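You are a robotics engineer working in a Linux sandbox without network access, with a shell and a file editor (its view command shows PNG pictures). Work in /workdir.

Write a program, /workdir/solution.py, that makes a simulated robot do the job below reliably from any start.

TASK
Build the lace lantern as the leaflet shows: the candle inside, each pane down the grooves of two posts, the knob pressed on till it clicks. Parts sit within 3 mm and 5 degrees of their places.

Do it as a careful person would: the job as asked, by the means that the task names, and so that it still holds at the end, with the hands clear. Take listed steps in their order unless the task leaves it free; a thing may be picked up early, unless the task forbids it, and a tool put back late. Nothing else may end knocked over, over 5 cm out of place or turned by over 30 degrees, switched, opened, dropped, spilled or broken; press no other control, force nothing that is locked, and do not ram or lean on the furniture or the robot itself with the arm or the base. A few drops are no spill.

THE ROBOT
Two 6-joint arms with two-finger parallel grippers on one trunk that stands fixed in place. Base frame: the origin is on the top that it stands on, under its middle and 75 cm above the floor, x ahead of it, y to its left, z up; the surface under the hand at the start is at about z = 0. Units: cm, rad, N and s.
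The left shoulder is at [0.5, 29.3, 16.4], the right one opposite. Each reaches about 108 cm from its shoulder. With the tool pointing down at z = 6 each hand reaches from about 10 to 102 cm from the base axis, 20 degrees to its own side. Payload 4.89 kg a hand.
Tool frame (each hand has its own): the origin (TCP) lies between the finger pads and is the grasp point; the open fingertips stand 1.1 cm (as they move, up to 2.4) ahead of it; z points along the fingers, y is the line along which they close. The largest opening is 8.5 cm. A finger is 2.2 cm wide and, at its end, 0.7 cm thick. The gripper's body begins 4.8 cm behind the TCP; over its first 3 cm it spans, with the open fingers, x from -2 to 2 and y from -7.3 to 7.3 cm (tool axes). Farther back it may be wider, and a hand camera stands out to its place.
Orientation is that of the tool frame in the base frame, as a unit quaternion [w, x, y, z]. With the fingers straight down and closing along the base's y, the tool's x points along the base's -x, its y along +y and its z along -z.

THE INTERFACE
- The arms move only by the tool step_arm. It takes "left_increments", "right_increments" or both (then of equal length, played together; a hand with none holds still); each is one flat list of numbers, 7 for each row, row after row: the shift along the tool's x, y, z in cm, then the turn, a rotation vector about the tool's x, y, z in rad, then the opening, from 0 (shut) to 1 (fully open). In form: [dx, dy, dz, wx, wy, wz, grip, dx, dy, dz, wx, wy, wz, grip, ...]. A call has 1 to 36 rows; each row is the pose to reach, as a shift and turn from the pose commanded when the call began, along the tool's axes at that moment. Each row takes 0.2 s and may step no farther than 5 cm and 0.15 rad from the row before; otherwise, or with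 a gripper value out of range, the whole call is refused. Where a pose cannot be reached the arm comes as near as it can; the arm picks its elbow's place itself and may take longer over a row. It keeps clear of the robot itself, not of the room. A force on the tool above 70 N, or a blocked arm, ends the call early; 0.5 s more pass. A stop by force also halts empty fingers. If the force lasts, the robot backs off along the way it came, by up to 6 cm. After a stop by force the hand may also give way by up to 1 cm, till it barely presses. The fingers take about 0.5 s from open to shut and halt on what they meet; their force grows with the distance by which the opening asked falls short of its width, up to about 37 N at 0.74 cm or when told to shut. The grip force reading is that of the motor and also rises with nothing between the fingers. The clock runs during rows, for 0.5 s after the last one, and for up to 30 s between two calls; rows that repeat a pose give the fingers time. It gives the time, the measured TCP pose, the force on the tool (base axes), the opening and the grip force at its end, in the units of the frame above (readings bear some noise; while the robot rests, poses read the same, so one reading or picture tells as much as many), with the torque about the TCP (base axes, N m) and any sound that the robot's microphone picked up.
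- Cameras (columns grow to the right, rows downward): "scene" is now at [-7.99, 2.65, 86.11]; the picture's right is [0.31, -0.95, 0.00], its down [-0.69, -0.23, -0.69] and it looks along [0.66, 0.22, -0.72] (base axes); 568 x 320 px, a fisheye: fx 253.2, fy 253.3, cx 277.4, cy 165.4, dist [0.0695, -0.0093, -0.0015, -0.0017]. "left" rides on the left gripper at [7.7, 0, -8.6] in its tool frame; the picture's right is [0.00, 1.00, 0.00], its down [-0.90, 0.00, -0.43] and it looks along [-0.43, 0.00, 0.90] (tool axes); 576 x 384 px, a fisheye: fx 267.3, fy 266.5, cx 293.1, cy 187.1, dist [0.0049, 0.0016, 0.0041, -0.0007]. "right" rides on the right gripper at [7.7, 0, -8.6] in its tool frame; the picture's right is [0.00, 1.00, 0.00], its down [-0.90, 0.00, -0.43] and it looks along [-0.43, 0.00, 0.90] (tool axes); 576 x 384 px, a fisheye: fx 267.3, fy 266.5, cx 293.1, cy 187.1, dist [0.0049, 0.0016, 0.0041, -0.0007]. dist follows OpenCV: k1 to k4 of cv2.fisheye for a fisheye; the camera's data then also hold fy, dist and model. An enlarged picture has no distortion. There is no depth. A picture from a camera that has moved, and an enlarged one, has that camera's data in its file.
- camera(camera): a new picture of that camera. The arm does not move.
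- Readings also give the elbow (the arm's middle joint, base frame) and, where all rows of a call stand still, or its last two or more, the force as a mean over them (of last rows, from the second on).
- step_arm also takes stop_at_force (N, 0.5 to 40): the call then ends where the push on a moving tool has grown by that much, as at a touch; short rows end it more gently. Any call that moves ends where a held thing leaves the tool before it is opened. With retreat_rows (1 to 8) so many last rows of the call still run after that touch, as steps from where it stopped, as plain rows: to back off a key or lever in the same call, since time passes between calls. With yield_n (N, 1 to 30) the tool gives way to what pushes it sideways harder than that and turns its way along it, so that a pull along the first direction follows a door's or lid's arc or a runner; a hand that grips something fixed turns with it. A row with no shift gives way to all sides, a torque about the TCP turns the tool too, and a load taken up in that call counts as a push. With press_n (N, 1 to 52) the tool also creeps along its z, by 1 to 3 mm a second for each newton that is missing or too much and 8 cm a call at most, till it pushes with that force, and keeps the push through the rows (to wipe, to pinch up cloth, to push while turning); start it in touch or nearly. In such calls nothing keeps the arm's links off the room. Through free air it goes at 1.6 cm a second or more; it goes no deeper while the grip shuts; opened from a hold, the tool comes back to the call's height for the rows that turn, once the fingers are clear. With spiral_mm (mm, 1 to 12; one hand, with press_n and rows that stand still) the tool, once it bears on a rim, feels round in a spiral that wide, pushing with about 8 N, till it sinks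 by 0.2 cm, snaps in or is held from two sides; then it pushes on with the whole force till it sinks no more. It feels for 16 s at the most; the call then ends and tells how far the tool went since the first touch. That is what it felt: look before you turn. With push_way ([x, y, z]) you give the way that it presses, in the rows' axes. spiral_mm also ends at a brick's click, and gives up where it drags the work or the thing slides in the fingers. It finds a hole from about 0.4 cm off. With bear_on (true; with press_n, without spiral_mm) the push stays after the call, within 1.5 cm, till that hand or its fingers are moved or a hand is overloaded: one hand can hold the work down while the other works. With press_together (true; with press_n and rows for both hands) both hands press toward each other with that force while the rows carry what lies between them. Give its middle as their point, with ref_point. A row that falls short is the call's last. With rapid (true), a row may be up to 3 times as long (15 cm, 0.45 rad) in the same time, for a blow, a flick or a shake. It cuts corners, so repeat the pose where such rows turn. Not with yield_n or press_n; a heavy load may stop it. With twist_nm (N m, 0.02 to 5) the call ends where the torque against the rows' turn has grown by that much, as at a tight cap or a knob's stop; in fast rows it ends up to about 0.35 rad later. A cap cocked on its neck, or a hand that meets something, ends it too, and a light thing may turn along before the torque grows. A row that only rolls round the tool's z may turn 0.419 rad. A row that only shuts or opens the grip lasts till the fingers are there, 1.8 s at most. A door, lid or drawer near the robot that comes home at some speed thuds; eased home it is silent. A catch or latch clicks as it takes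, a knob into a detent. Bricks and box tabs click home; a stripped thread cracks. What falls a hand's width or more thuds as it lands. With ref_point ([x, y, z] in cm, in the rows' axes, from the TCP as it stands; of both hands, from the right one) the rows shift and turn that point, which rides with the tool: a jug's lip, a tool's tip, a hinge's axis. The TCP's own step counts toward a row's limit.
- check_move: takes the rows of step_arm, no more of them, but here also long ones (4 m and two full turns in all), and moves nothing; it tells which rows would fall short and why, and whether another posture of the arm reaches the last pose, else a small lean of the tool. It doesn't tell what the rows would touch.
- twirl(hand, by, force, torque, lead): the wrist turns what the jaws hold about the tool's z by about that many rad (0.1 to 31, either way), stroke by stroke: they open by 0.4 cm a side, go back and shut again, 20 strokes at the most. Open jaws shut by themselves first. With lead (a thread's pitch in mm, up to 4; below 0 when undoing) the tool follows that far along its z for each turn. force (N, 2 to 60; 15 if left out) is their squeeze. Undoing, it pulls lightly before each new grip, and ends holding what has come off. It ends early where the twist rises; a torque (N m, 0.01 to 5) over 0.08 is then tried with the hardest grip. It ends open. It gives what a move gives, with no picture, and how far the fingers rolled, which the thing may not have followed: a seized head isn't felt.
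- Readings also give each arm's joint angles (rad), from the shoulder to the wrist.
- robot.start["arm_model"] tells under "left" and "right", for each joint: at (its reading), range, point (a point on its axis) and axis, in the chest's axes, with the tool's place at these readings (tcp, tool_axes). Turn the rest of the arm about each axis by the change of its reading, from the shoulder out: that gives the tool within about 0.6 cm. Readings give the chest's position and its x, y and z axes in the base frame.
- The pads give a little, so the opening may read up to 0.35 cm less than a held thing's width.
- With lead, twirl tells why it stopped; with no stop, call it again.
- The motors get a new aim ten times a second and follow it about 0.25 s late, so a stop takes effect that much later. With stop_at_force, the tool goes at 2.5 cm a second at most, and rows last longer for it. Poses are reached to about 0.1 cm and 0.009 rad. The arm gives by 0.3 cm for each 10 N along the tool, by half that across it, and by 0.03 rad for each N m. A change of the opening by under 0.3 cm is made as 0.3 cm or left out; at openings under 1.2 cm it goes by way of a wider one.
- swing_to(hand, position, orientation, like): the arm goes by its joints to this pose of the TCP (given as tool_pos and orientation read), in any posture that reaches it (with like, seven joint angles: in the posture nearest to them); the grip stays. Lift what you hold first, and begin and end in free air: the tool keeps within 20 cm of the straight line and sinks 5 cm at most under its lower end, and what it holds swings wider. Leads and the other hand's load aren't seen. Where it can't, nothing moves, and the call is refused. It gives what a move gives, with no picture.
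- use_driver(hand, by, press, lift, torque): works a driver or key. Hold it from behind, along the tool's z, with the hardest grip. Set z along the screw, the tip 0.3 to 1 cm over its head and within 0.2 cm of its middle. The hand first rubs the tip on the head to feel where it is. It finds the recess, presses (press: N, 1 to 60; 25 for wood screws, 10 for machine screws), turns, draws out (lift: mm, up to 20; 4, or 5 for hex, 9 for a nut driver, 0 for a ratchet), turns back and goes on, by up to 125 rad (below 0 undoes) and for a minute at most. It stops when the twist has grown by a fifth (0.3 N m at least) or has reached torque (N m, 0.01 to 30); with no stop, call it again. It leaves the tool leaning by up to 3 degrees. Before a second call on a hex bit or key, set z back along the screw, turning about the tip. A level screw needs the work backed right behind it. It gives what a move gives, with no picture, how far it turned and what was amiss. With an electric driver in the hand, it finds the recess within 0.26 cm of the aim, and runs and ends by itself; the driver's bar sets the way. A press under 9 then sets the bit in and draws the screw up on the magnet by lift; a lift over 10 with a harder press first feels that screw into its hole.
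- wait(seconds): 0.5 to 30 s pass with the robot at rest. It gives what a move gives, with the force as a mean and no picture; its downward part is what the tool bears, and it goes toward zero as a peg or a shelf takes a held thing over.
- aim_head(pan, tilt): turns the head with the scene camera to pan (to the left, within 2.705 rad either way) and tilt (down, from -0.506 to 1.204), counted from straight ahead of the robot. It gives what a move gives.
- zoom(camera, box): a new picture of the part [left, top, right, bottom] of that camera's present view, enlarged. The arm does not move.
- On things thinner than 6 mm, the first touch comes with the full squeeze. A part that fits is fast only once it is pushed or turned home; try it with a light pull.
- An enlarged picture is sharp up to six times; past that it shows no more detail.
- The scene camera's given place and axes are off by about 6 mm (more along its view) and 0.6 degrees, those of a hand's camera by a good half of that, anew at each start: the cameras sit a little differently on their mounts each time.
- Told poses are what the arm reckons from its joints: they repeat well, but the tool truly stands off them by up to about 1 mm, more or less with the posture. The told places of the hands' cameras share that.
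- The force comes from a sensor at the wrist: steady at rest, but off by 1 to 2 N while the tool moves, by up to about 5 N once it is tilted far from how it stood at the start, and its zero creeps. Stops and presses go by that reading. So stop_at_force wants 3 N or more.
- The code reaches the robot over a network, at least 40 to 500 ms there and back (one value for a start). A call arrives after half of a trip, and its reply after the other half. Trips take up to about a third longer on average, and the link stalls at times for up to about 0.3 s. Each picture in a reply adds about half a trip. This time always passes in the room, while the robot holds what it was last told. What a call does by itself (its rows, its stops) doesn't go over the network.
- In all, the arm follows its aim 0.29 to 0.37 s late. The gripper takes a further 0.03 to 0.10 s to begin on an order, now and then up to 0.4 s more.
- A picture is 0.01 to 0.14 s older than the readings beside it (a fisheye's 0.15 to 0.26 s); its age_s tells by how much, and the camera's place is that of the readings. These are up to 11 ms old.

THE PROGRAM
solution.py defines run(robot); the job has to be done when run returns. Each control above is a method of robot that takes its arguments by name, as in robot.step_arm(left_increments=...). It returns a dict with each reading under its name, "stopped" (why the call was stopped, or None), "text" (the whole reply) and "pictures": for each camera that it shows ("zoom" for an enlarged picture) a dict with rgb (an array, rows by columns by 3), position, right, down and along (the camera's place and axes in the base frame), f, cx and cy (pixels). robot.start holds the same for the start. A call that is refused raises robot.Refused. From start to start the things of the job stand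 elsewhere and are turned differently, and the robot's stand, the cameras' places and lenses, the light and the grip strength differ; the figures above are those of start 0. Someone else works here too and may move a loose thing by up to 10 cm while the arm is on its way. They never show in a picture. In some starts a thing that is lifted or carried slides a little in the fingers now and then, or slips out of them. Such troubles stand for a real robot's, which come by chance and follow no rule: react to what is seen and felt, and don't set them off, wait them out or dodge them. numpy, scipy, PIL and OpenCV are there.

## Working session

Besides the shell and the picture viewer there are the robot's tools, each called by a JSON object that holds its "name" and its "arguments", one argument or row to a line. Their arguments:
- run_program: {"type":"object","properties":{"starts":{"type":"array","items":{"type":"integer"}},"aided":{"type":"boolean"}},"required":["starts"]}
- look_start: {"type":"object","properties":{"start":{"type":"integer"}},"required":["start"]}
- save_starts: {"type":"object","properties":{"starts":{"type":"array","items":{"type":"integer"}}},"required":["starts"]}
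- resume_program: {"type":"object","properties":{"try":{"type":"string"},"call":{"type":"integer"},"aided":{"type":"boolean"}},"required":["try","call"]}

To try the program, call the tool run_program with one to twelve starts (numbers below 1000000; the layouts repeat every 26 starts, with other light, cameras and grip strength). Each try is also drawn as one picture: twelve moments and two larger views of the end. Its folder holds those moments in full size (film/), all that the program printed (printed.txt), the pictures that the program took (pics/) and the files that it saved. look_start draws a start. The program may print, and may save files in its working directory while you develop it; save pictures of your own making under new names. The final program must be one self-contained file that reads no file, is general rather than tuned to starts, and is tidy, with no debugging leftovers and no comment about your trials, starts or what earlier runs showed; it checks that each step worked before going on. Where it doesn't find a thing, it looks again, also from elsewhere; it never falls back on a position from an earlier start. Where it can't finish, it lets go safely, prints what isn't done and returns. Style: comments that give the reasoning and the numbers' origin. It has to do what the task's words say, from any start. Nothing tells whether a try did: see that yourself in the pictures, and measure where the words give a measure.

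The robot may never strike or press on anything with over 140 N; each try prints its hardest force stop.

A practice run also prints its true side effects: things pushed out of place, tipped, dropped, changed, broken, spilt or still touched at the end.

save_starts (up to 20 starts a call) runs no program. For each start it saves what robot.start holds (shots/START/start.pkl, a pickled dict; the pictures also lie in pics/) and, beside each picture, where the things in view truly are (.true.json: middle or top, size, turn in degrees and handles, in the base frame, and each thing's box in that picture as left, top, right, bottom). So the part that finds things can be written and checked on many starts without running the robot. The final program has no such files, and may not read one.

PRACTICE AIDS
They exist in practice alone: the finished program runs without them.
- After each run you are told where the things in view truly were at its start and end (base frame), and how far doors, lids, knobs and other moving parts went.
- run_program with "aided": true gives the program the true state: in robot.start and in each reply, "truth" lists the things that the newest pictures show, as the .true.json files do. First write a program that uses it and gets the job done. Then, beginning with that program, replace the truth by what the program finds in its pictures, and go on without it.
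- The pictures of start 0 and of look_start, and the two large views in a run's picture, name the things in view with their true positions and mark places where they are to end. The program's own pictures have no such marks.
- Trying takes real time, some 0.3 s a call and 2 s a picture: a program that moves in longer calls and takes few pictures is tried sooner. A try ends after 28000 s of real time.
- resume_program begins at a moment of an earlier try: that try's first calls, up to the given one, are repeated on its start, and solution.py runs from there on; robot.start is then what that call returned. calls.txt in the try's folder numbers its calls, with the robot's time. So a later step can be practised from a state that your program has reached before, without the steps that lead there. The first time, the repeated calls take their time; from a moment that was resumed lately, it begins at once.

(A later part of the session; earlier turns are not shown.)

```bash
cd /workdir/dev; cat p3_parts.py p4_reach.py
```

```text
# --------------------------------------------------------------------------
# The kit. Sizes are in cm, measured in enlarged pictures of the parts. Each
# part's frame has its origin in the middle of its underside, with z up.
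# --------------------------------------------------------------------------

PITCH = 5.2             # sockets, panes and frame holes lie this far from the lantern's axis
BASE_TOP = 2.2
POST_TOP = 14.2         # over the table, with the post in its socket


def circle(radius, z, count=12):
    angles = 2 * np.pi * (np.arange(count) + 0.5) / count
    return np.c_[radius * np.cos(angles), radius * np.sin(angles), np.full(count, z)]


def base_shape():
    shape = Shape()
    shape.loop(square(7.5, BASE_TOP), 0.5)
    for x, y, _ in square(PITCH, 0):
        shape.loop(square(0.615, BASE_TOP - 0.11, x, y), 0.4)       # throat, under the chamfer
    shape.solids.append(Solid.box([-7.5, -7.5, 0], [7.5, 7.5, BASE_TOP - 0.12]))
    return shape


def cup_shape():
    shape = Shape()
    shape.ring(2.4, 1.7, 48)
    shape.ring(2.1, 1.7, 16)
    shape.ring(2.4, 0.0, 24)
    shape.barrel(2.4, 0.0, 2.4, 1.7, 3)
    return shape


def candle_shape():
    shape = Shape()
    shape.ring(1.9, 4.4, 40)
    shape.ring(1.9, 0.0, 24)
    shape.barrel(1.9, 0.0, 1.9, 4.4, 8)
    shape.barrel(0.45, 5.1, 0.08, 6.4, 3)                           # the flame
    return shape


def post_shape():
    """The grooves face +x and +y: 0.4 wide, 0.5 deep, flaring to 0.77 at the top."""
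    shape = Shape()
    half, mouth, floor, foot, top = 0.9, 0.385, 0.4, 1.5, 13.5
    outline = [(-half, -half), (half, -half), (half, -mouth), (floor, -mouth), (floor, mouth), (half, mouth),
               (half, half), (mouth, half), (mouth, floor), (-mouth, floor), (-mouth, half), (-half, half)]
    shape.loop(np.array([(x, y, top) for x, y in outline]), 0.2)
    shape.loop(square(half, foot), 0.4)
    for corner in square(half, foot):
        shape.line(corner, corner + (top - foot) * UP, 1.0)
    for side in (-0.2, 0.2):
        shape.line((half, side, foot), (half, side, top - 0.7), 1.5)
        shape.line((side, half, foot), (side, half, top - 0.7), 1.5)
    shape.solids += [Solid.box([-half, -half, foot], [half, half, top]), Solid.taper(8, 0.37, top, 0.25, 14.6)]
    return shape


def pane_shape():
    shape = Shape()
    half, thick, top, bevel = 4.75, 0.15, 11.95, 0.35
    for y in (-thick, thick):
        shape.line((bevel - half, y, top), (half - bevel, y, top), 0.45)
        for x in (-half, half):
            shape.line((x, y, bevel), (x, y, top - bevel), 1.0)
    for side in (-1, 1):
        for x, z in ((half - bevel, top), (half, top - bevel), (half, bevel)):
            shape.line((side * x, -thick, z), (side * x, thick, z), 0.1)
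    shape.solids += [Solid.box([-half, -thick, bevel], [half, thick, top - bevel]),
                     Solid.box([bevel - half, -thick, 0], [half - bevel, thick, top])]
    return shape


def frame_shape():
    shape = Shape()
    shape.loop(square(6.5, 1.2), 0.6)
    shape.loop(square(3.9, 1.2), 0.6)
    shape.loop(square(6.5, 0.0), 1.5)
    for quarter in range(4):
        turned = level(0, 0, 0, quarter * QUARTER)
        shape.ring(0.62, 1.2, 6, *carry(turned, (PITCH, PITCH, 0))[:2])
        shape.solids.append(Solid.box([3.9, -6.5, 0], [6.5, 6.5, 1.2]).moved(turned))
    return shape


def roof_shape():
    """A plug 0.9 tall under the eaves fits the frame's window; the collar carries the knob's pin."""
    shape = Shape()
    shape.loop(square(6.0, 1.3), 0.5)
    shape.loop(square(6.0, 0.9), 1.5)
    for eave, ridge in zip(square(6.0, 1.3), square(1.6, 4.1)):
        shape.line(eave, ridge, 1.2)
    shape.ring(1.3, 6.0, 20)
    shape.barrel(1.3, 4.1, 1.3, 6.0, 3)
    shape.barrel(0.3, 6.0, 0.3, 6.8, 2)
    shape.solids += [Solid.taper(4, 6.0, 0.9, 6.0, 1.3), Solid.taper(4, 6.0, 1.3, 1.6, 4.1)]
    return shape


def knob_shape():
    shape = Shape()
    shape.ring(1.38, 2.6, 36)
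    shape.ring(1.38, 1.4, 36)
    shape.ring(0.8, 0.0, 12)
    shape.barrel(1.38, 1.4, 1.38, 2.6, 4)
    shape.barrel(1.38, 2.6, 0.53, 3.13, 2)
    shape.barrel(0.8, 0.0, 0.8, 1.4, 3)
    return shape


def holder_shape(half_x, half_y, height):
    shape = Shape()
    shape.loop(square(1, height) * (half_x, half_y, 1), 1.0)
    shape.solids.append(Solid.box([-half_x, -half_y, 0], [half_x, half_y, height]))
    return shape


LEAFLET_FACE = pose((0, -9.8, 0.5), (np.radians(60), 0, 0))         # an A3 sheet leaning back on a stand


def leaflet_shape():
    shape = Shape()
    shape.loop(carry(LEAFLET_FACE, [(-21, 0, 0), (21, 0, 0), (21, 30, 0), (-21, 30, 0)]), 1.2)
    shape.solids.append(Solid.box([-21, 0, -0.3], [21, 30, 0]).moved(LEAFLET_FACE))
    return shape


def block(low, high, T=np.eye(4)):
    """A box for clearance checks: its middle's pose and its half sizes."""
    low, high = np.asarray(low, float), np.asarray(high, float)
    return T @ pose((low + high) / 2), (high - low) / 2


def column(half, z0, z1):
    return block((-half, -half, z0), (half, half, z1))


class Kind:
    """What is known of one kind of thing.

    colour: its colour class; period: the yaw after which it looks the same (0 if round);
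    skin: points on it that show that colour; halo: points just off it, which don't;
    blocks: boxes around it; holds: the kind and the poses of the parts that stand in it."""

    def __init__(self, name, shape, colour, period, skin, halo, blocks, holds=(None, ())):
        self.name, self.shape, self.colour, self.period = name, shape, colour, period
        self.skin, self.halo = np.reshape(skin, (-1, 3)), np.reshape(halo, (-1, 3))
        self.blocks, self.holds = blocks, holds
        # Points at most 2.5 cm apart that fill its boxes.
        self.points = np.vstack([carry(T, list(itertools.product(*(np.linspace(-h, h, 2 + int(h / 1.25)) for h in half))))
                                 for T, half in blocks])
        self.height = self.points[:, 2].max()


class Piece:
    """One thing on the table. A part has its `slot` once it is built in."""

    def __init__(self, kind, T):
        self.kind, self.T, self.slot, self.holder = kind, T, None, None

    def solids(self):
        return [solid.moved(self.T) for solid in self.kind.shape.solids]

    def blocks(self):
        return [(self.T @ T, half) for T, half in self.kind.blocks]

    def points(self):
        return carry(self.T, self.kind.points)


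BASE = Kind("base", base_shape(), "pale", QUARTER,
            np.vstack([circle(4.0, 2.2, 8), square(6.7, 2.2), circle(6.7, 2.2, 12)]),
            np.vstack([circle(11.5, 2.2), square(9, 2.2)]), [column(7.5, 0, 2.2)])
CUP = Kind("cup", cup_shape(), "gold", 0, np.vstack([circle(2.1, 1.7), circle(1, 1, 4)]), circle(3.9, 1.0),
           [column(2.4, 0, 1.7)])
CANDLE = Kind("candle", candle_shape(), "pale", 0, np.vstack([circle(1.4, 4.4, 8), circle(1.2, 2, 6)]),
              circle(3.8, 2.5), [column(1.9, 0, 4.4), column(0.5, 4.4, 6.4)])
POST = Kind("post", post_shape(), "mint", QUARTER, [(0, 0, z) for z in (4, 6.5, 9, 11.5)], [],
            [column(0.9, 1.5, 13.5), column(0.6, 0, 14.65)])
PANE = Kind("pane", pane_shape(), "red", np.pi,
            [(x, 0, z) for x in (-4.2, 0, 4.2) for z in (10.6, 11.5)] + [(-4.2, 0, 6), (4.2, 0, 6)], [],
            [block((-4.75, -0.15, 0), (4.75, 0.15, 11.95))])
FRAME = Kind("frame", frame_shape(), "mint", QUARTER,
             [carry(level(0, 0, 0, k * QUARTER), [(5.2, y, 1.2) for y in (-3.6, -1.2, 1.2, 3.6)]) for k in range(4)],
             np.vstack([circle(2.5, 1.2, 6), circle(10, 1.2, 8)]),
             [block((3.9, -6.5, 0), (6.5, 6.5, 1.2), level(0, 0, 0, k * QUARTER)) for k in range(4)])
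ROOF = Kind("roof", roof_shape(), "pale", QUARTER,
            np.vstack([circle(3.0, 3.0, 6), circle(5.2, 1.7, 8), square(5.2, 1.7)]),
            np.vstack([circle(9.5, 1.3), square(7.2, 1.3)]),
            [column(6.0, 0, 2.0), column(4.9, 0, 3.0), column(3.3, 0, 3.6), column(2.4, 0, 4.1),
             column(1.3, 0, 6.0), column(0.3, 0, 7.0)])
KNOB = Kind("knob", knob_shape(), "gold", 0, np.vstack([circle(1.0, 2.2, 8), circle(0.4, 2.8, 3)]), circle(2.8, 1.8),
            [column(0.8, 0, 1.4), column(1.4, 1.4, 3.13)])
BOARD = Kind("post board", holder_shape(6, 6, 2.2), "mint", QUARTER, [], [(0, 0, 7), *circle(7.5, 7, 8)],
             [column(6, 0, 2.2)], (POST, [level(x, y, 0.7) for x, y, _ in square(3, 0)]))
RACK = Kind("pane rack", holder_shape(4, 9, 3), "red", np.pi, [], square(1, 11.5) * (6.5, 8, 1),
            [block((-4, -9, 0), (4, 9, 3))], (PANE, [level(0, y, 0.6) for y in (-6.75, -2.25, 2.25, 6.75)]))
LEAFLET = Kind("leaflet", leaflet_shape(), "pale", 2 * np.pi,
               carry(LEAFLET_FACE, [(x, y, 0) for x in (-19, -9, 0, 9, 19) for y in (2, 10, 26)]),
               [(x, -13, 0) for x in (-18, -9, 0, 9, 18)] + [(-24, -8, 0), (24, -8, 0)],
               [block((-21, 0, -4), (21, 30, 0), LEAFLET_FACE), block((-21, 2, 0), (21, 10, 22))])


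# --------------------------------------------------------------------------
# Reach and clearance. The controller doesn't keep the arms off the room, so
# every move is first tried on this model. Lengths follow the robot's arm_model.
# --------------------------------------------------------------------------

UPPER_ARM, FOREARM, WRIST, HAND = 42.5, 39.2, 10.0, 24.2
SHOULDER_IN, ELBOW_IN, WRIST_IN = 13.8, 0.7, 13.4       # sideways offsets, toward the trunk
SHOULDER_SWEEP = 21.8                                   # the shoulder's cap circles this far out
# The joints' ranges less a reserve, and short of the stretched elbow and the folded wrist.
JOINT_LOW = np.array([-2.9, -1.0, 0.3, -1.1, 0.35, -2.95])
JOINT_HIGH = np.array([2.9, 1.9, 2.8, 4.7, 2.79, 2.95])
LINK_RADII = np.array([6.0, 5.5, 6.0, 4.3, 4.3, 4.3, 4.3])
LINK_SPHERES = (4, 8, 4, 9, 4, 3, 5)
FULL_OPENING = 8.52
LINK_MARGIN = 1.2       # covers the links' estimated thickness and a first sighting's error
SELF_MARGIN = 3.2       # as much as check_move wants between the open hand and its own arm
TRAVEL_MARGIN = 2.0     # the hand lags its aim at speed and cuts corners by about 1 cm


def fingertip(width):
    """How far the tips stand ahead of the TCP: they swing on links 5.7 cm long."""
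    return 2.4 - 5.7 * (1 - np.sqrt(1 - (width / 11.4 - 0.1) ** 2))


def hand_spheres(*widths):
    """Rows of x, y, z, radius in the tool frame: the camera, then pads and finger links at these openings."""
    spheres = [(7.7, 0, -10.0, 2.8), (4.5, 0, -12.0, 2.8)]
    for width, side in itertools.product(widths, (-1, 1)):
        tip, half = fingertip(width), width / 2
        spheres += [(x, side * (half + radius), tip - back, radius)
                    for x in (-0.65, 0.65) for back, radius in ((0.45, 0.45), (1.7, 0.5), (3.0, 0.65))]
        spheres += [(0, side * (half + 1.6), tip - 5.2, 1.7), (0, side * (4.2 + 0.15 * width), -7.0, 2.1)]
    return np.array(spheres)


class Boxes:
    """Obstacles: boxes, each with a pose, half sizes and a rounding radius."""

    def __init__(self, blocks):
        self.axes = np.hstack([b[0][:3, :3] for b in blocks]).astype(np.float32)
        self.middles = np.concatenate([b[0][:3, 3] @ b[0][:3, :3] for b in blocks]).astype(np.float32)
        self.halves = np.concatenate([b[1] for b in blocks]).astype(np.float32)
        self.roundings = np.array([b[2] if len(b) > 2 else 0 for b in blocks], np.float32)

    def distances(self, points):
        outside = np.abs(points.reshape(-1, 3).astype(np.float32) @ self.axes - self.middles) - self.halves
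        outside = np.maximum(outside, 0) ** 2
        distances = np.sqrt(outside[:, 0::3] + outside[:, 1::3] + outside[:, 2::3]) - self.roundings
        return distances.reshape(points.shape[:-1] + (-1,))


def rod(start, end, radius):
    along = unit(end - start)
    across = unit(np.cross(along, np.eye(3)[np.abs(along).argmin()]))
    T = pose((start + end) / 2)
    T[:3, :3] = np.column_stack([across, np.cross(along, across), along])
    return T, np.array([0, 0, np.linalg.norm(end - start) / 2]), radius


def between(T0, T1, count):
    """Poses on the straight way from one pose to another, both included."""
    turn, shift = turn_of(inverse(T0) @ T1), T1[:3, 3] - T0[:3, 3]
    return np.array([shifted(T0 @ pose(turn=share * turn), share * shift) for share in np.linspace(0, 1, count)])


class Linkage:
    """One arm's six joints, in the posture that it starts in: elbow up, hand below the wrist."""

    def __init__(self, side, root):
        self.side, self.root = side, np.asarray(root, float)
        self.foot = rod(self.root * (1, 1, 0), self.root + UP, 7.0)

    def plane(self, heading):
        cos, sin = np.cos(heading), np.sin(heading)
        return np.stack([cos, sin, 0 * cos], -1), self.side * np.stack([-sin, cos, 0 * cos], -1)

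    def joints(self, poses):
        """Joint rows for tool poses, or None if one is out of reach."""
        poses = np.reshape(poses, (-1, 4, 4))
        x, z = poses[:, :3, 0], poses[:, :3, 2]
        wrist = poses[:, :3, 3] - HAND * z - self.root
        radius = np.hypot(wrist[:, 0], wrist[:, 1])
        if radius.min() < WRIST_IN:
            return None
        heading = np.arctan2(wrist[:, 1], wrist[:, 0]) - self.side * np.arcsin(WRIST_IN / radius)
        ahead, inward = self.plane(heading)
        link = unit(self.side * np.cross(z, inward))
        out, up = np.sum((wrist - WRIST * link) * ahead, 1), wrist[:, 2] - WRIST * link[:, 2]
        elbow = np.arccos(np.clip((out ** 2 + up ** 2 - UPPER_ARM ** 2 - FOREARM ** 2) / (2 * UPPER_ARM * FOREARM), -1, 1))
        lean = np.arctan2(out, up) - np.arctan2(FOREARM * np.sin(elbow), UPPER_ARM + FOREARM * np.cos(elbow))
        dip = np.arctan2(-link[:, 2], np.sum(link * ahead, 1))
        roll = self.side * np.arctan2(np.sum(np.cross(x, link) * z, 1), -np.sum(link * x, 1))
        q = np.column_stack([wrap(self.side * heading), lean, elbow, lean + elbow - dip,
                             np.arccos(np.clip(np.sum(z * inward, 1), -1, 1)), roll])
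        return q if self.sound(q) and np.abs(np.diff(q, axis=0)).max(initial=0) < 1.5 else None

    @staticmethod
    def sound(q):
        """Whether joint rows keep within their ranges and the wrist well ahead of the shoulder's axis:
        over that axis, the controller may flip the arm into another posture."""
        _, lean, elbow, pitch = np.reshape(q, (-1, 6)).T[:4]
        ahead = UPPER_ARM * np.sin(lean) + FOREARM * np.sin(lean + elbow) + WRIST * np.cos(lean + elbow - pitch)
        return np.all((q >= JOINT_LOW) & (q <= JOINT_HIGH)) and ahead.min() > 10

    def chain(self, q):
        """Tool poses for joint rows, and the two ends of each link."""
        turn, lean, elbow, pitch, swivel, roll = np.reshape(q, (-1, 6)).T[:, :, None]
        ahead, inward = self.plane(self.side * turn[:, 0])
        knee = self.root + UPPER_ARM * (np.sin(lean) * ahead + np.cos(lean) * UP)
        cuff = knee + FOREARM * (np.sin(lean + elbow) * ahead + np.cos(lean + elbow) * UP)
        dip = lean + elbow - pitch
        link = np.cos(dip) * ahead - np.sin(dip) * UP
        z = np.cos(swivel) * inward - np.sin(swivel) * (np.sin(dip) * ahead + np.cos(dip) * UP)
        x = -np.cos(roll) * link - self.side * np.sin(roll) * np.cross(z, link)
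        wrist = cuff + WRIST_IN * inward + WRIST * link
        poses = np.tile(np.eye(4), (len(z), 1, 1))
        poses[:, :3] = np.stack([x, np.cross(z, x), z, wrist + HAND * z], -1)
        cap = (SHOULDER_SWEEP - LINK_RADII[0]) * inward
        links = [(self.root + 0 * cap, self.root + cap), (self.root + SHOULDER_IN * inward, knee + SHOULDER_IN * inward),
                 (knee + cap, knee), (knee + ELBOW_IN * inward, cuff + ELBOW_IN * inward),
                 (cuff - inward, cuff + WRIST_IN * inward), (wrist - (WRIST + 2.5) * link, wrist),
                 (wrist - 3 * z, wrist + (HAND - 10) * z)]
        return poses, np.array(links)

    def spheres(self, q, hand):
        """Middles (for each joint row) and radii of the spheres that fill the links and `hand`."""
        poses, links = self.chain(q)
        middles = [start[:, None] + np.linspace(0, 1, count)[:, None] * (end - start)[:, None]
                   for (start, end), count in zip(links, LINK_SPHERES)]
        middles.append(hand[:, :3] @ poses[:, :3, :3].transpose(0, 2, 1) + poses[:, None, :3, 3])
        return np.concatenate(middles, 1), np.r_[np.repeat(LINK_RADII, LINK_SPHERES), hand[:, 3]]

    def blocks(self, q):
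        """The arm as an obstacle."""
        (T,), links = self.chain(q)
        return ([rod(start[0], end[0], radius) for (start, end), radius in zip(links, LINK_RADII)] +
                [block((-2, -7.3, -8), (2, 7.3, 2.4), T), block((0, -2.8, -14), (10.5, 2.8, -7), T)])


class Clearance:
    """How an arm fits among obstacles, with its hand opened to `widths` and the points `load` in it."""

    def __init__(self, linkage, blocks, widths, margin, load=np.zeros((0, 3))):
        self.linkage, self.boxes, self.foot = linkage, Boxes(blocks), Boxes([linkage.foot])
        real = np.vstack([hand_spheres(*widths), np.c_[load, np.zeros(len(load))]])
        # The controller reckons with wide open fingers, so their spheres follow; they only count against the arm.
        self.hand = np.vstack([real, hand_spheres(FULL_OPENING)[2:]])
        self.bulky = sum(LINK_SPHERES) + 2                          # links and camera, before the fingers
        self.wanted = np.r_[np.full(self.bulky, max(LINK_MARGIN, margin - 0.5)), np.full(len(real) - 2, margin),
                            np.full(len(self.hand) - len(real), -99)]

    def spare(self, q):
        """For each joint row, the room beyond the margin between each sphere and each obstacle."""
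        middles, radii = self.linkage.spheres(q, self.hand)
        room = self.boxes.distances(middles) - (radii + self.wanted)[:, None]
        # From the last link on, the arm can also meet its own foot, shoulder and upper arm.
        inner, outer = sum(LINK_SPHERES[:2]), sum(LINK_SPHERES[:-1])
        own = np.linalg.norm(middles[:, outer:, None] - middles[:, None, :inner], axis=3) - radii[:inner]
        own = np.concatenate([own, self.foot.distances(middles[:, outer:])], 2).min(2) - radii[outer:] - SELF_MARGIN
        return np.dstack([room, np.pad(own, ((0, 0), (outer, 0)), constant_values=99)])

    def rating(self, poses):
        """What it costs to work at these poses, and their joint rows: tight spots and joints near their ends count."""
        q = self.linkage.joints(poses)
        if q is None:
            return np.inf, None
        spare = self.spare(q).min(axis=(0, 2))
        room = spare[:self.bulky].min()
        if spare[self.bulky:].min() < 0 or room < -0.6:
            return np.inf, None
        strain = np.maximum(0.3 - np.minimum(q - JOINT_LOW, JOINT_HIGH - q).min(0), 0).sum()
        return max(2 - room, 0) ** 2 + 6 * strain, q

    def route(self, start, goal, detours=60):
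        """Legs of joint rows from one posture to another, or None.

        Where either end is closer to a thing than the margin, the way may be just as close to it."""
        allowed = np.minimum(self.spare(np.array([start, goal])).min(0), 0) - 0.1

        def clear(leg):
            return leg is not None and self.linkage.sound(leg[1:] if len(leg) > 1 else leg) and np.all(self.spare(leg) >= allowed)

        def swing(q0, q1):
            return np.linspace(q0, q1, 2 + int(np.abs(q1 - q0) @ (25, 20, 15, 8, 8, 4)))

        def rise(q, height):
            (T,), _ = self.linkage.chain(q)
            climb = height - T[2, 3]
            return q[None] if climb < 0.5 else self.linkage.joints(between(T, shifted(T, climb * UP), 2 + int(climb / 2)))

        ends = []
        for height in (0, 14, 20, 26, 31, 36, 42, 48):
            first, last = rise(start, height), rise(goal, height)
            if clear(first) and clear(last):
                ends.append((first, last))
                if clear(swing(first[-1], last[-1])):
                    return [first, swing(first[-1], last[-1]), last[::-1]]
        chance = np.random.default_rng(0)
        for attempt in range(detours if ends else 0):
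            first, last = ends[chance.integers(len(ends))]
            # A stop somewhere between the ends, with the hand drawn in or raised.
            via = first[-1] + chance.uniform(-0.2, 1.2, 6) * (last[-1] - first[-1])
            bend = chance.uniform(-0.6, 0.3), chance.uniform(-0.5, 0.5)
            via = np.clip(via + (0, bend[0], bend[1], sum(bend), 0, 0), JOINT_LOW, JOINT_HIGH)
            if clear(via[None]) and clear(swing(first[-1], via)) and clear(swing(via, last[-1])):
                return [first, swing(first[-1], via), swing(via, last[-1]), last[::-1]]
        return None
```

```bash
cd /workdir/dev; cat p5_find.py p6_arm.py
```

```text
# --------------------------------------------------------------------------
# Finding things in pictures
# --------------------------------------------------------------------------

def screens_of(pieces):
    return [solid for piece in pieces for solid in piece.solids()]


def move_together(pieces, motion):
    for piece in pieces:
        piece.T = motion @ piece.T


def ladder(reach, step):
    count = int(np.ceil(reach / step - 0.3))
    return np.arange(-count, count + 1) * step


def comb(pieces, view, frame, reach, step, around):
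    """The motion, from a grid along and about the axes of `frame`, that lays the pieces on the most edges."""
    points = np.vstack([piece.points() for piece in pieces])
    blur = max(0.55 * step * view.pixels_per_cm(points.mean(0)), 0.5)
    soft = cv2.GaussianBlur(view.smooth, (0, 0), blur)
    gx, gy = (cv2.Sobel(soft, cv2.CV_32F, *order) * (np.hypot(blur, 0.8) / 8) for order in ((1, 0), (0, 1)))
    # Edge direction as a doubled angle; a step of 15 grey levels gets half of the full vote.
    field = np.dstack([np.sum(gx * gx - gy * gy, 2), np.sum(2 * gx * gy, 2)])
    field /= np.sum(gx * gx + gy * gy, 2, keepdims=True) + 100

    local = carry(inverse(frame), points)
    levers = [np.linalg.norm(np.delete(local, axis, 1), axis=1).max() for axis in range(3)]
    shifts = np.array(list(itertools.product(*(ladder(r, step) for r in reach[:3]))))
    best = -np.inf, np.zeros(6)
    for turn in itertools.product(*(ladder(r, 1.4 * step / lever) for r, lever in zip(reach[3:], levers))):
        motion = frame @ pose(turn=turn) @ inverse(frame)
        screens = [solid.moved(motion) for solid in screens_of(pieces)]
        world, along = [], []
        for piece in pieces:
            own = [solid for other, solid in zip([p for p in pieces for _ in p.kind.shape.solids], screens)
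                   if other is not piece]
            shown, _, ways, _ = outline(view, piece.kind.shape, motion @ piece.T, around + own)
            world.append(carry(motion @ piece.T, shown))
            along.append(ways)
        thin = 1 + sum(map(len, world)) // 200
        world, along = np.vstack(world)[::thin], np.vstack(along)[::thin]
        wanted = np.c_[along[:, 1] ** 2 - along[:, 0] ** 2, -2 * along[:, 0] * along[:, 1]]
        votes = sample(field, view.project(world + (shifts @ frame[:3, :3].T)[:, None]))
        votes = np.sum(votes * wanted, axis=(1, 2)) / (len(world) + 10)
        if votes.max() > best[0]:
            best = votes.max(), np.r_[shifts[votes.argmax()], turn]
    return best[1]


def matches_of(pieces, view, reach, around):
    return [Match(view, piece.kind.shape, piece.T, reach, around + screens_of(p for p in pieces if p is not piece))
            for piece in pieces]


def locate(pieces, view, frame, reach, others=(), slack=None):
    """Moves the pieces, as one body, to where the picture shows them; returns how well they fit there.

    They may be off by `reach` (three shifts and three turns in the axes of `frame`). The fine fit
    also frees what `slack` gives a width."""
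    around, reach = screens_of(others), np.asarray(reach, float)
    slack = reach if slack is None else np.maximum(reach, slack)
    first = [piece.T for piece in pieces]

    def place(x):
        for piece, T in zip(pieces, first):
            piece.T = frame @ pose(x[:3], x[3:]) @ inverse(frame) @ T
        return [piece.T for piece in pieces]

    scale = view.pixels_per_cm(np.mean([piece.points().mean(0) for piece in pieces], 0))
    step = np.clip(reach[:3].max() / 7, max(0.1, 1.2 / scale), 1.0)
    x = comb(pieces, view, frame, reach, step, around)
    coarse, fine = max(0.7 * step * scale, 1.0), np.hypot(0.7, 0.02 * scale)
    for spread in np.geomspace(coarse, fine, 2 + int(np.log2(coarse / fine + 0.5))):
        place(x)
        x, _ = settle(matches_of(pieces, view, 2 * spread + 1.5, around), place, x, slack, spread, 4)
    return agreement(pieces, view, around)


def agreement(pieces, view, around):
    """From 0 to 1: the share of the pieces' edges that the picture shows, less if little is in view."""
    spread = np.hypot(1.5, 0.05 * view.pixels_per_cm(pieces[0].points().mean(0)))
    matches = matches_of(pieces, view, 2 * spread, around)
    weights = np.concatenate([m.misfit(piece.T, spread)[1] for m, piece in zip(matches, pieces)])
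    in_view = max(2.5 * np.mean([m.share for m in matches]), len(weights) / 120)
    return weights.sum() / (len(weights) + 3) * min(1, in_view)


def follow_up(pieces, view, frame, play, reach, others, slack=None):
    """Like locate, for pieces that most likely lie within `play` of where they were. Few edges in view
    can fit in more than one way, so a pose farther off only counts if it fits clearly better."""
    stayed = locate(pieces, view, frame, np.zeros(6), others, play)
    poses = [piece.T for piece in pieces]
    moved = locate(pieces, view, frame, reach, others, slack)
    if moved > stayed + 0.06:
        return moved
    for piece, T in zip(pieces, poses):
        piece.T = T
    return stayed


def coloured(pieces, view, others):
    """The share of the pieces' skin in view that has their colour, less that share of the halo round them."""
    kind = pieces[0].kind
    mask, screens = view.colour(kind.colour).astype(np.float32), screens_of(others)
    skin = np.vstack([carry(piece.T, piece.kind.skin) for piece in pieces if piece.kind.colour == kind.colour])
    shares = []
    for points in (skin, carry(pieces[0].T, kind.halo)):
        points = points[view.shows(points, screens)]
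        shares.append(sample(mask, view.project(points)).sum() / (len(points) + 1))
    return shares[0] - shares[1]


def stock(kind, T):
    """A new piece, followed by the parts that stand in it if it is a holder."""
    pieces = [Piece(kind, T)]
    for place in kind.holds[1]:
        pieces.append(Piece(kind.holds[0], T @ place))
        pieces[-1].holder = pieces[0]
    return pieces


CELL = 0.5
TABLE = np.stack(np.meshgrid(np.arange(-24, 100, CELL), np.arange(-90, 104, CELL), [0.0], indexing="ij"), -1)[:, :, 0]


def uncovered(view, pieces):
    """The pixels whose line of sight reaches the table past the robot and the known pieces."""
    pixels = np.stack(np.meshgrid(*(np.arange(1, size, 3.0) for size in view.size)), -1)
    free = view.shows(view.on_plane(pixels.reshape(-1, 2), 0), screens_of(pieces), 0.4).reshape(pixels.shape[:2])
    free = cv2.resize(free.astype(np.float32), tuple(map(int, view.size)), interpolation=cv2.INTER_NEAREST)
    return np.pad(free[1:-1, 1:-1], 1)


def hunches(pieces, view, free, area):
    """Poses on the table, best first, at which the first of a group of pieces would explain the colours:
    its own colour on its skin (up to 1 point) and bare wood round it (up to 0.6)."""
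    kind, origin = pieces[0].kind, inverse(pieces[0].T)
    skin = np.vstack([carry(origin @ piece.T, piece.kind.skin) for piece in pieces if piece.kind.colour == kind.colour])
    terms = []
    for points, colour, weight in ((skin, kind.colour, 1.0), (kind.halo, "wood", 0.6)):
        mask = view.colour(colour).astype(np.float32)
        # Posts and panes are only a few pixels wide, and their fringes take on a mixed colour.
        votes = (2 * (cv2.dilate(mask, np.ones((3, 3))) if kind.holds[0] and colour != "wood" else mask) - 1) * free
        heights = points[:, 2].round(1)
        layers = {z: sample(votes, view.project(TABLE + z * UP)) * np.float32(weight / len(points)) for z in set(heights)}
        terms += [(point / CELL, layers[z]) for point, z in zip(points, heights)]
    radius = np.hypot(skin[:, 0], skin[:, 1]).max()
    period = kind.period if len(pieces) == 1 + len(kind.holds[1]) else 2 * np.pi
    best, best_yaw = np.full(area.shape, -1, np.float32), np.zeros(area.shape)
    for yaw in np.arange(0, period, min(0.12, 1.6 / radius)) if period else [0.0]:
        turn = level(0, 0, 0, yaw)[:2, :3]
        score = sum(np.roll(layer, -np.rint(turn @ point).astype(int), (0, 1)) for point, layer in terms)
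        best_yaw[score > best] = yaw
        best = np.maximum(best, score)
    best = cv2.GaussianBlur(best, (0, 0), 0.8) * area
    found = []
    while best.max() > 0.6 and len(found) < 3:
        cell = np.unravel_index(best.argmax(), best.shape)
        found.append(level(*TABLE[cell], best_yaw[cell]))
        best[np.linalg.norm(TABLE - TABLE[cell], axis=2) < max(4, radius)] = 0
    return found


def table_colour(view):
    """The table top's log ratios of red and of blue to green: it is the commonest brown before the robot."""
    points = TABLE[::4, ::4].reshape(-1, 3)
    points = points[np.linalg.norm(points - (30, 0, 0), axis=1) < 70]
    log = np.log(sample(view.smooth, view.project(points[view.shows(points)])) + 4)
    ratios = log[:, [0, 2]] - log[:, [1]]
    brown = np.all(np.abs(ratios - (0.32, -0.29)) < 0.14, axis=1)
    return np.median(ratios[brown], axis=0) if brown.sum() > 20 else np.array([0.3, -0.27])


def table_corner(wood):
    """The pose of the table's far right corner, where the walls meet: x points ahead along the right
    wall. It is the corner that takes in the most cells seen as wood (above 0) and the fewest seen as
    something else; those count less, as things on the table aren't wood either."""
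    points, votes = TABLE[::2, ::2].reshape(-1, 3), np.clip(wood[::2, ::2].ravel(), -0.15, 1)
    best = -np.inf, None
    for yaw in np.radians(np.arange(-40, 41)):
        local = points @ level(0, 0, 0, yaw)[:3, :3]
        total = np.histogram2d(local[:, 0], -local[:, 1], np.arange(-160, 161), weights=votes)[0].cumsum(0).cumsum(1)
        ahead, right = np.unravel_index(total.argmax(), total.shape)
        if total.max() > best[0]:
            best = total.max(), level(0, 0, 0, yaw) @ pose((ahead - 159, 159 - right, 0))
    return best[1]


# --------------------------------------------------------------------------
# The robot: arms and cameras
# --------------------------------------------------------------------------

class Trouble(Exception):
    """A step didn't go as planned; the robot looks again and has another go."""


class Stuck(Exception):
    """The job can't go on."""


# The camera mast between the arms: foot, bracket, leaning pole, and the stretch that elbows must give a wide berth.
MAST = [rod(np.zeros(3), 6 * UP, 4.6), block((-10, -2.8, 6), (7.4, 2.8, 11.5)),
        rod(np.array([0.0, 0, 11]), np.array([-10.0, 0, 83]), 4.5),
        rod(np.array([-7.0, 0, 38]), np.array([-9.0, 0, 56]), 7.0)]


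class Arm:
    def __init__(self, robot, name):
        self.robot, self.name = robot, name
        root = np.add(robot.start["chest position"], robot.start["arm_model"][name]["point"][0])
        self.linkage = Linkage(1 if name == "right" else -1, root)
        self.note(robot.start)
        self.aim = self.T                   # the pose last commanded, from which rows are counted
        self.opening = self.width           # the opening asked of the fingers
        self.load, self.hold = None, None   # the piece in the hand and its pose in the tool frame
        self.held_width = self.partner = self.camera = None

    def note(self, reply):
        w, x, y, z = reply[self.name + "_orientation"]
        self.T = pose(reply[self.name + "_tool_pos"], Rotation.from_quat([x, y, z, w]).as_rotvec())
        self.q = np.delete(reply[self.name + "_joint angles"], 2)
        self.width = reply[self.name + "_width"]
        self.force = np.array(reply[self.name + "_contact_force"])
        self.reply = reply

    def rows(self, poses):
        grip = min(self.opening / FULL_OPENING, 1.0)
        steps = [inverse(self.aim) @ T for T in poses]
        return {self.name + "_increments": [float(v) for T in steps for v in (*T[:3, 3], *turn_of(T), grip)]}

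    def play(self, poses, checked=False, **options):
        """Runs one row for each pose. Returns why the robot stopped short, if it did."""
        poses = list(poses)
        while poses:
            # A call takes 36 rows, and its turns have to stay under half a turn.
            turned = np.cumsum([0] + [np.linalg.norm(turn_of(inverse(a) @ b)) for a, b in zip(poses, poses[1:36])])
            count = int(np.sum(turned < 2.8))
            if checked and not self.can(poses[:count]):
                raise Trouble(f"the {self.name} arm can't take that way")
            self.note(self.robot.step_arm(**self.rows(poses[:count]), **options))
            self.reckon([self.aim, *poses[:count]])
            if self.load:
                self.load.T = self.T @ self.hold
            if self.reply["stopped"]:
                return self.reply["stopped"]
            poses = poses[count:]
        return None

    def reckon(self, poses):
        """Keeps track of the commanded pose. The tool comes to rest within 1 mm of it, now on this side
        and now on that, so a single reading only nudges the estimate."""
        if self.reply["stopped"]:
            way = np.vstack([between(a, b, 12) for a, b in zip(poses, poses[1:])])
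            poses = [way[np.linalg.norm(way[:, :3, 3] - self.T[:3, 3], axis=1).argmin()]]
        off = inverse(poses[-1]) @ self.T
        near = np.linalg.norm(off[:3, 3]) < 0.3 and np.linalg.norm(turn_of(off)) < 0.02
        self.aim = between(poses[-1], self.T, 6)[1] if near else self.T

    def follow(self, legs):
        """Travels along legs of joint rows, easing into and out of each."""
        pace, poses = 3.5 if self.load else 4.5, []
        for leg in legs:
            way = self.linkage.chain(leg)[0]
            # Rows needed: within the limits of 5 cm and 0.15 rad, and with no joint turning much faster.
            effort = np.cumsum([0] + [max(np.linalg.norm(b[:3, 3] - a[:3, 3]) / pace,
                                          np.linalg.norm(turn_of(inverse(a) @ b)) / 0.135, np.abs(turn).max() / 0.16)
                                      for a, b, turn in zip(way, way[1:], np.diff(leg, axis=0))])
            if effort[-1] > 0.01:
                count = int(np.ceil(effort[-1])) + 2
                speed = np.minimum(np.minimum(np.arange(count, 0, -1), np.arange(count) + 1) / 3, 1)
                marks = np.cumsum(speed) / speed.sum() * effort[-1]
                poses += list(self.linkage.chain(np.column_stack([np.interp(marks, effort, j) for j in leg.T]))[0])
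        if poses:
            self.expect(self.play(poses, checked=True), poses[-1])

    def can(self, poses):
        """Whether the controller, which also keeps the robot clear of itself, would follow these poses."""
        rows = self.rows(poses)
        turns = np.reshape(rows[self.name + "_increments"], (-1, 7))[:, 3:6]
        jumps = np.flatnonzero(np.linalg.norm(np.diff(turns, axis=0), axis=1) > 3)
        rows = self.rows(poses[:jumps[0] + 1]) if len(jumps) else rows
        return "fall short" not in self.robot.check_move(**rows)["text"]

    def expect(self, stopped, T):
        if stopped or np.linalg.norm(self.T[:3, 3] - T[:3, 3]) > 1.5:
            raise Trouble(f"the {self.name} arm stopped short ({stopped})")

    def line(self, T, pace):
        move = inverse(self.aim) @ T
        rows = max(np.linalg.norm(move[:3, 3]) / pace, np.linalg.norm(turn_of(move)) / 0.08)
        return list(between(self.aim, T, 2 + int(rows))[1:])

    def go(self, T, pace=2.0):
        """A straight move, at `pace` cm a row, and a row at rest for the arm to settle."""
        self.expect(self.play(self.line(T, pace) + [T]), T)

    def feel(self, T, force, pace):
        """A straight move that ends at a touch. Returns whether it did."""
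        stopped = self.play(self.line(T, pace), stop_at_force=force)
        if stopped and self.load and self.width < self.held_width / 2:
            raise Trouble(f"the {self.load.kind.name} left the fingers")
        return bool(stopped)

    def grip(self, opening):
        self.opening = opening
        self.play([self.aim])

    def screens(self):
        """The arm as it hides things from another camera."""
        middles, radii = self.linkage.spheres(self.q, hand_spheres(self.width))
        feet = [self.linkage.root * (1, 1, share) for share in (0, 0.3, 0.6, 1.1)]
        return Balls(np.vstack([middles[0], feet]), np.r_[radii + 0.5, np.full(4, 7.4)])

    def own_screens(self):
        """The arm as it hides things from its own camera: its inner links, and each finger's pad and links."""
        balls, tip, half = self.screens(), fingertip(self.width), self.width / 2
        inner = np.r_[:sum(LINK_SPHERES[:3]), -4:0]
        screens = [Balls(balls.middles[inner], balls.radii[inner])]
        for T in (self.T, self.T @ pose(turn=(0, 0, np.pi))):
            screens += [Solid.box((-1.15, half + 0.03, tip - 3.9), (1.15, half + 1.1, tip + 0.05)).moved(T),
                        Solid.box((-2.0, half + 0.3, -9), (2.0, 7.5, tip - 3.6)).moved(T)]
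        return screens


class Camera:
    """The head's camera, or that of `arm`."""

    def __init__(self, robot, name, arms, arm=None):
        self.robot, self.name, self.arms, self.arm = robot, name, arms, arm
        self.mount, self.calibrated = np.eye(4), False      # how it truly sits, from how it is told to
        self.table = None
        self.wide = self.dress(robot.start["pictures"][name])
        self.in_tool = inverse(arm.T) @ self.wide.told if arm else None
        self.table = self.wide.table = table_colour(self.wide)

    def dress(self, picture):
        view = View(picture, self.mount)
        view.table = self.table
        view.screens = [arm.screens() for arm in self.arms if arm is not self.arm]
        view.screens += self.arm.own_screens() if self.arm else []
        view.screens += [Balls(np.linspace((0, 0, 0), (-8, 0, 66), 16), np.full(16, 4.6)),
                         Solid.box((-10, -2.8, 6), (7.4, 2.8, 11.5))]
        return view

    def picture(self):
        self.wide = self.dress(self.robot.camera(camera=self.name)["pictures"][self.name])
        return self.wide

    def lens(self, T):
        """The wide view's geometry with the tool at T."""
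        self.wide.told = T @ self.in_tool
        self.wide.remount(self.mount)
        return self.wide

    def enlarge(self, points, margin):
        """An enlarged picture of these points, with `margin` cm around them."""
        wide = self.lens(self.arm.T) if self.arm else self.wide
        pixels = wide.project(points)
        edge = margin * wide.pixels_per_cm(points.mean(0)) + 6
        middle = np.clip((pixels.min(0) + pixels.max(0)) / 2, 48, wide.size - 48)
        # Under 96 px, a box is enlarged beyond the six times that add detail.
        half = np.clip((pixels.max(0) - pixels.min(0)) / 2 + edge, 48, 230)
        box = np.r_[np.maximum(middle - half, 0), np.minimum(middle + half, wide.size)]
        return self.dress(self.robot.zoom(camera=self.name, box=[int(v) for v in box])["pictures"]["zoom"])
```

```bash
cd /workdir/dev; cat p7_room.py
```

```text
# --------------------------------------------------------------------------
# The room: what stands where, how to find it, and how to get about
# --------------------------------------------------------------------------

def points_of(pieces):
    return np.vstack([piece.points() for piece in pieces])


class Room:
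    def __init__(self, robot):
        self.robot = robot
        self.arms = [Arm(robot, "left"), Arm(robot, "right")]
        for arm, partner in zip(self.arms, self.arms[::-1]):
            arm.partner, arm.camera = partner, Camera(robot, arm.name, self.arms, arm)
        self.head = Camera(robot, "scene", self.arms)
        self.pieces = []
        # Large things come first: once found, they rule out false hunches for the small ones.
        self.missing = [stock(kind, np.eye(4)) for kind in (LEAFLET, BASE, FRAME, RACK, BOARD, ROOF, CANDLE, CUP, KNOB)]
        self.wood = np.zeros(TABLE.shape[:2], np.float32)
        self.seen = np.zeros(TABLE.shape[:2], bool)
        self.corner = None
        self.chance = np.random.default_rng(0)

    def all(self, kind):
        return [piece for piece in self.pieces if piece.kind is kind]

    def others(self, pieces):
        return [piece for piece in self.pieces if piece not in pieces]

    def lantern(self):
        return self.all(BASE) + [piece for piece in self.pieces if piece.slot is not None]

    def group(self, piece):
        """What moves along if the piece is moved: its holder and the parts still in that."""
        if piece in self.lantern():
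            return self.lantern()
        holder = piece.holder or piece
        return [holder] + [other for other in self.pieces if other.holder is holder]

    def area(self):
        """The table's cells that lie inside the walls and within the arms' reach."""
        local = carry(inverse(self.corner), TABLE)
        return (local[..., 0] < 0) & (local[..., 1] > 0) & (np.linalg.norm(TABLE - (20, 0, 0), axis=2) < 72)

    # ---- looking for things

    def survey(self):
        # This tilt takes in the table from the arms' feet to the top of the leaflet.
        self.robot.aim_head(pan=0.0, tilt=1.1)
        self.scan(self.head)
        self.search()

    def scan(self, camera):
        """Looks for all that is missing in one wide picture, and checks each hunch in an enlarged one."""
        view = camera.picture()
        pixels = view.project(TABLE)
        free = uncovered(view, self.pieces)
        self.wood += sample((2 * view.colour("wood") - 1).astype(np.float32) * free, pixels) * (TABLE[..., 0] > 0)
        self.corner = table_corner(self.wood)
        for group in list(self.missing):
            for T in hunches(group, view, free, self.area()):
                move_together(group, T @ inverse(group[0].T))
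                close = camera.enlarge(points_of(group), 2.5)
                reach = 4 if group[0].kind is LEAFLET else 2
                fit = locate(group, close, group[0].T, (reach, reach, 0, 0, 0, 0.2 if group[0].kind.period else 0),
                             self.pieces, (0, 0, 0.1, 0, 0, 0))
                if self.convincing(group, close, fit):
                    self.lay_flat(group)
                    self.pieces += group
                    self.missing.remove(group)
                    free = uncovered(view, self.pieces)
                    break
        # A cell counts as seen when a thing on it, some 4 cm across, would have shown.
        self.seen |= cv2.erode(sample(uncovered(view, self.all(LEAFLET)), pixels), np.ones((9, 9))) > 0.5

    def convincing(self, group, view, fit):
        return fit > 0.45 and coloured(group, view, self.others(group)) > 0.5

    def search(self):
        """Looks from new places with the hands' cameras until nothing is missing."""
        for look in range(14):
            if not self.missing:
                return
            if look in (5, 10):
                self.seen[:] = False        # a glint may have disguised it: look at everything from other sides
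            for arm, legs in self.vantages():
                try:
                    arm.follow(legs)
                except Trouble:
                    continue
                self.scan(arm.camera)
                break
            if self.missing and look % 2:
                self.scan(self.head)
        if self.missing:
            raise Stuck("can't find the " + " or the ".join(group[0].kind.name for group in self.missing))

    def vantages(self):
        """Arms and their ways to postures that show much of the table not yet seen, best first."""
        cells = TABLE[::6, ::6][(self.area() & ~self.seen)[::6, ::6]]
        middle = np.mean([piece.T[:3, 3] for piece in self.pieces] or [(30, 0, 0)], 0)
        worth = np.exp(-np.linalg.norm(cells - middle, axis=1) / 20)
        # The shoulders sweep low enough to hit posts and panes, so they hardly turn till those are found.
        turn = 1.3 if self.all(BOARD) and self.all(RACK) else 0.02
        options = []
        for arm in self.arms:
            clearance, home = self.clearance(arm), arm.q
            allowed = np.minimum(clearance.spare(home), 0)
            for _ in range(150):
                lean, dip, swivel = self.chance.uniform((-0.7, -0.5, 1.1), (0.6, 0.5, 2.0))
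                elbow = self.chance.uniform(1.1, 1.9) - lean
                q = np.array([home[0] + self.chance.uniform(-turn, turn), lean, elbow, lean + elbow - dip, swivel,
                              self.chance.uniform(-2.8, 2.8)])
                (T,), _ = arm.linkage.chain(q)
                # Above the leaflet's height the hand is also clear of what isn't known yet.
                if T[2, 3] < 31 or not arm.linkage.sound(q) or np.any(clearance.spare(q) < allowed - 0.1):
                    continue
                lens = arm.camera.lens(T)
                balls, radii = arm.linkage.spheres(q, hand_spheres(arm.width)[2:])
                apart = np.r_[:sum(LINK_SPHERES[:4]), sum(LINK_SPHERES):len(radii)]
                lens.screens = [Balls(balls[0, apart], radii[apart] + 1), arm.partner.screens()]
                shown = lens.shows(cells, screens_of(self.all(LEAFLET))) & (unit(lens.eye - cells)[:, 2] > 0.6)
                options.append((worth[shown].sum() / (1 + 0.08 * np.abs(q - home).sum()), arm, clearance, q))
        for _, arm, clearance, q in sorted(options, key=lambda option: -option[0])[:25]:
            legs = clearance.route(arm.q, q, 10)
            if legs:
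                yield arm, legs

    def refind(self, group, arm):
        """Finds pieces that aren't where they were thought to be, beginning with the camera at hand."""
        self.pieces = self.others(group)
        self.missing.append(group)
        self.seen[:] = False
        self.scan(arm.camera)
        if self.missing:
            self.scan(self.head)
        self.search()

    # ---- getting about

    def obstacles(self, arm, without=(), partner=True):
        walls = [block((0, -50, -5), (50, 250, 150), self.corner), block((-250, -50, -5), (50, 0, 150), self.corner)]
        blocks = [block((-100, -150, -10), (150, 150, 0)), *walls, *MAST, arm.partner.linkage.foot]
        blocks += [b for piece in self.pieces if piece not in without and piece is not arm.load for b in piece.blocks()]
        return blocks + (arm.partner.linkage.blocks(arm.partner.q) if partner else [])

    def clearance(self, arm, extra=()):
        """For travel as things stand."""
        load = carry(arm.hold, arm.load.kind.points) if arm.load else np.zeros((0, 3))
        widths = [arm.width] if arm.load else [arm.width, arm.opening]
        return Clearance(arm.linkage, self.obstacles(arm) + list(extra), widths, TRAVEL_MARGIN, load)

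    def travel(self, arm, T):
        goal = arm.linkage.joints(T)
        if goal is None:
            raise Trouble(f"the {arm.name} arm doesn't reach")
        legs = self.clearance(arm).route(arm.q, goal[0])
        if legs is None:
            # Perhaps it is the other arm that bars the way.
            alone = self.clearance(arm)
            alone.boxes = Boxes(self.obstacles(arm, partner=False))
            legs = alone.route(arm.q, goal[0])
            if legs is None:
                raise Trouble(f"the {arm.name} arm has no clear way")
            self.make_way(arm.partner, np.vstack(legs))
        arm.follow(legs)

    def make_way(self, arm, path, extra=()):
        """Moves an idle arm off the joint rows `path` that its partner is to take, and off the boxes `extra`."""
        middles, radii = arm.partner.linkage.spheres(path[::1 + len(path) // 150], hand_spheres(FULL_OPENING))

        def gap(q):
            return (Boxes(arm.linkage.blocks(q)).distances(middles).min(axis=(0, 2)) - radii).min()

        parked = self.clearance(arm, extra)
        if gap(arm.q) > 4 and not (extra and parked.spare(arm.q)[..., -1 - len(extra):-1].min() < 0):
            return
        options = []
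        for heading, lean, bend in itertools.product(np.arange(-1.6, 2.85, 0.2), (-0.75, -0.45, -0.1, 0.25), (1.2, 1.5, 1.8)):
            for roll in (arm.q[5], 0.0):
                q = np.array([heading, lean, bend - lean, bend, np.pi / 2, roll])
                if arm.linkage.chain(q)[0][0, 2, 3] > 29 and arm.linkage.sound(q) and parked.spare(q).min() > 0:
                    options.append((4 * max(9 - gap(q), 0) + np.abs(q - arm.q) @ (3, 2, 2, 0, 0, 0.5), gap(q), q))
                    break
        for _, room, q in sorted(options, key=lambda option: option[0])[:30]:
            legs = self.clearance(arm).route(arm.q, q, 20) if room > 2 else None
            if legs:
                return arm.follow(legs)
        raise Trouble(f"the {arm.name} arm can't make way")

    def calibrate(self, arm, pieces):
        """Finds how a hand's camera truly sits (it is told within 5 mm) from pictures of still pieces.

        Turning the hand shows the camera's sideways error, and raising it shows its tilt."""
        camera, middle, top = arm.camera, pieces[0].T[:3, 3], points_of(pieces)[:, 2].max()
        clearance = Clearance(arm.linkage, self.obstacles(arm, partner=False), [arm.width], TRAVEL_MARGIN)

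        def stations(height):
            poses = [fingers_down((*middle[:2], height), yaw) for yaw in np.arange(0, 2 * np.pi, np.pi / 8)]
            rated = [(clearance.rating(T), T) for T in poses]
            return sorted([(q[0], T) for (cost, q), T in rated if cost < 5], key=lambda station: station[0][5])

        low = next((found for height in (17, 21, 25, 29) for found in [stations(max(height, top + 9))] if len(found) > 4), [])
        if not low:
            raise Trouble(f"the {arm.name} arm can't look round the {pieces[0].kind.name}")
        # Three turns of the hand that span at most two thirds of a circle, from the nearer end.
        spare = max(len(low) - 11, 0) // 2
        chosen = [low[index] for index in (spare, len(low) // 2, -1 - spare)]
        chosen = chosen if arm.q[5] < chosen[1][0][5] else chosen[::-1]
        chosen += sorted(stations(chosen[0][1][2, 3] + 13), key=lambda station: abs(station[0][5] - chosen[2][0][5]))[:1]
        self.make_way(arm.partner, np.array([q for q, _ in chosen]))

        views, matches, owners = [], [], []
        for _, T in chosen:
            self.travel(arm, T)
            view = camera.enlarge(points_of(pieces), 2.5)
            reach = (2.5, 2.5, 0, 0, 0, 0.08 if pieces[0].kind.period else 0)
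            fit = locate(pieces, view, pieces[0].T, reach, self.others(pieces), (0, 0, 0.6, 0.01, 0.01, 0))
            if not self.convincing(pieces, view, fit):
                self.refind(pieces, arm)
                raise Trouble(f"the {pieces[0].kind.name} has been moved")
            views.append(view)
            matches += matches_of(pieces, view, 3, screens_of(self.others(pieces)))
            owners += pieces
            self.lay_flat(pieces)
        frame, first = pieces[0].T, [piece.T for piece in pieces]

        def place(x):
            for view in views:
                view.remount(pose(x[:3], x[3:6]))
            for piece, T in zip(pieces, first):
                piece.T = frame @ pose(x[6:9], x[9:]) @ inverse(frame) @ T
            return [piece.T for piece in owners]

        x = np.zeros(12)
        for spread in (40, 12, 4, 1.5, 0.7):
            x, _ = settle(matches, place, x, [0.3] * 3 + [0.006] * 3 + [1, 1, 0.01, 0.002, 0.002, reach[5]], spread, 4)
        self.lay_flat(pieces)
        if min(match.misfit(piece.T, 2.0)[1].mean() for match, piece in zip(matches, owners) if piece is pieces[0]) < 0.35:
            raise Trouble(f"the {pieces[0].kind.name} moved between two pictures")
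        camera.mount, camera.calibrated = pose(x[:3], x[3:6]), True

    @staticmethod
    def lay_flat(pieces):
        """Sets a group back onto the table top, which a fit in one picture lets it leave a little."""
        T = pieces[0].T
        move_together(pieces, level(*T[:2, 3], 0, yaw_of(T)) @ inverse(T))
```

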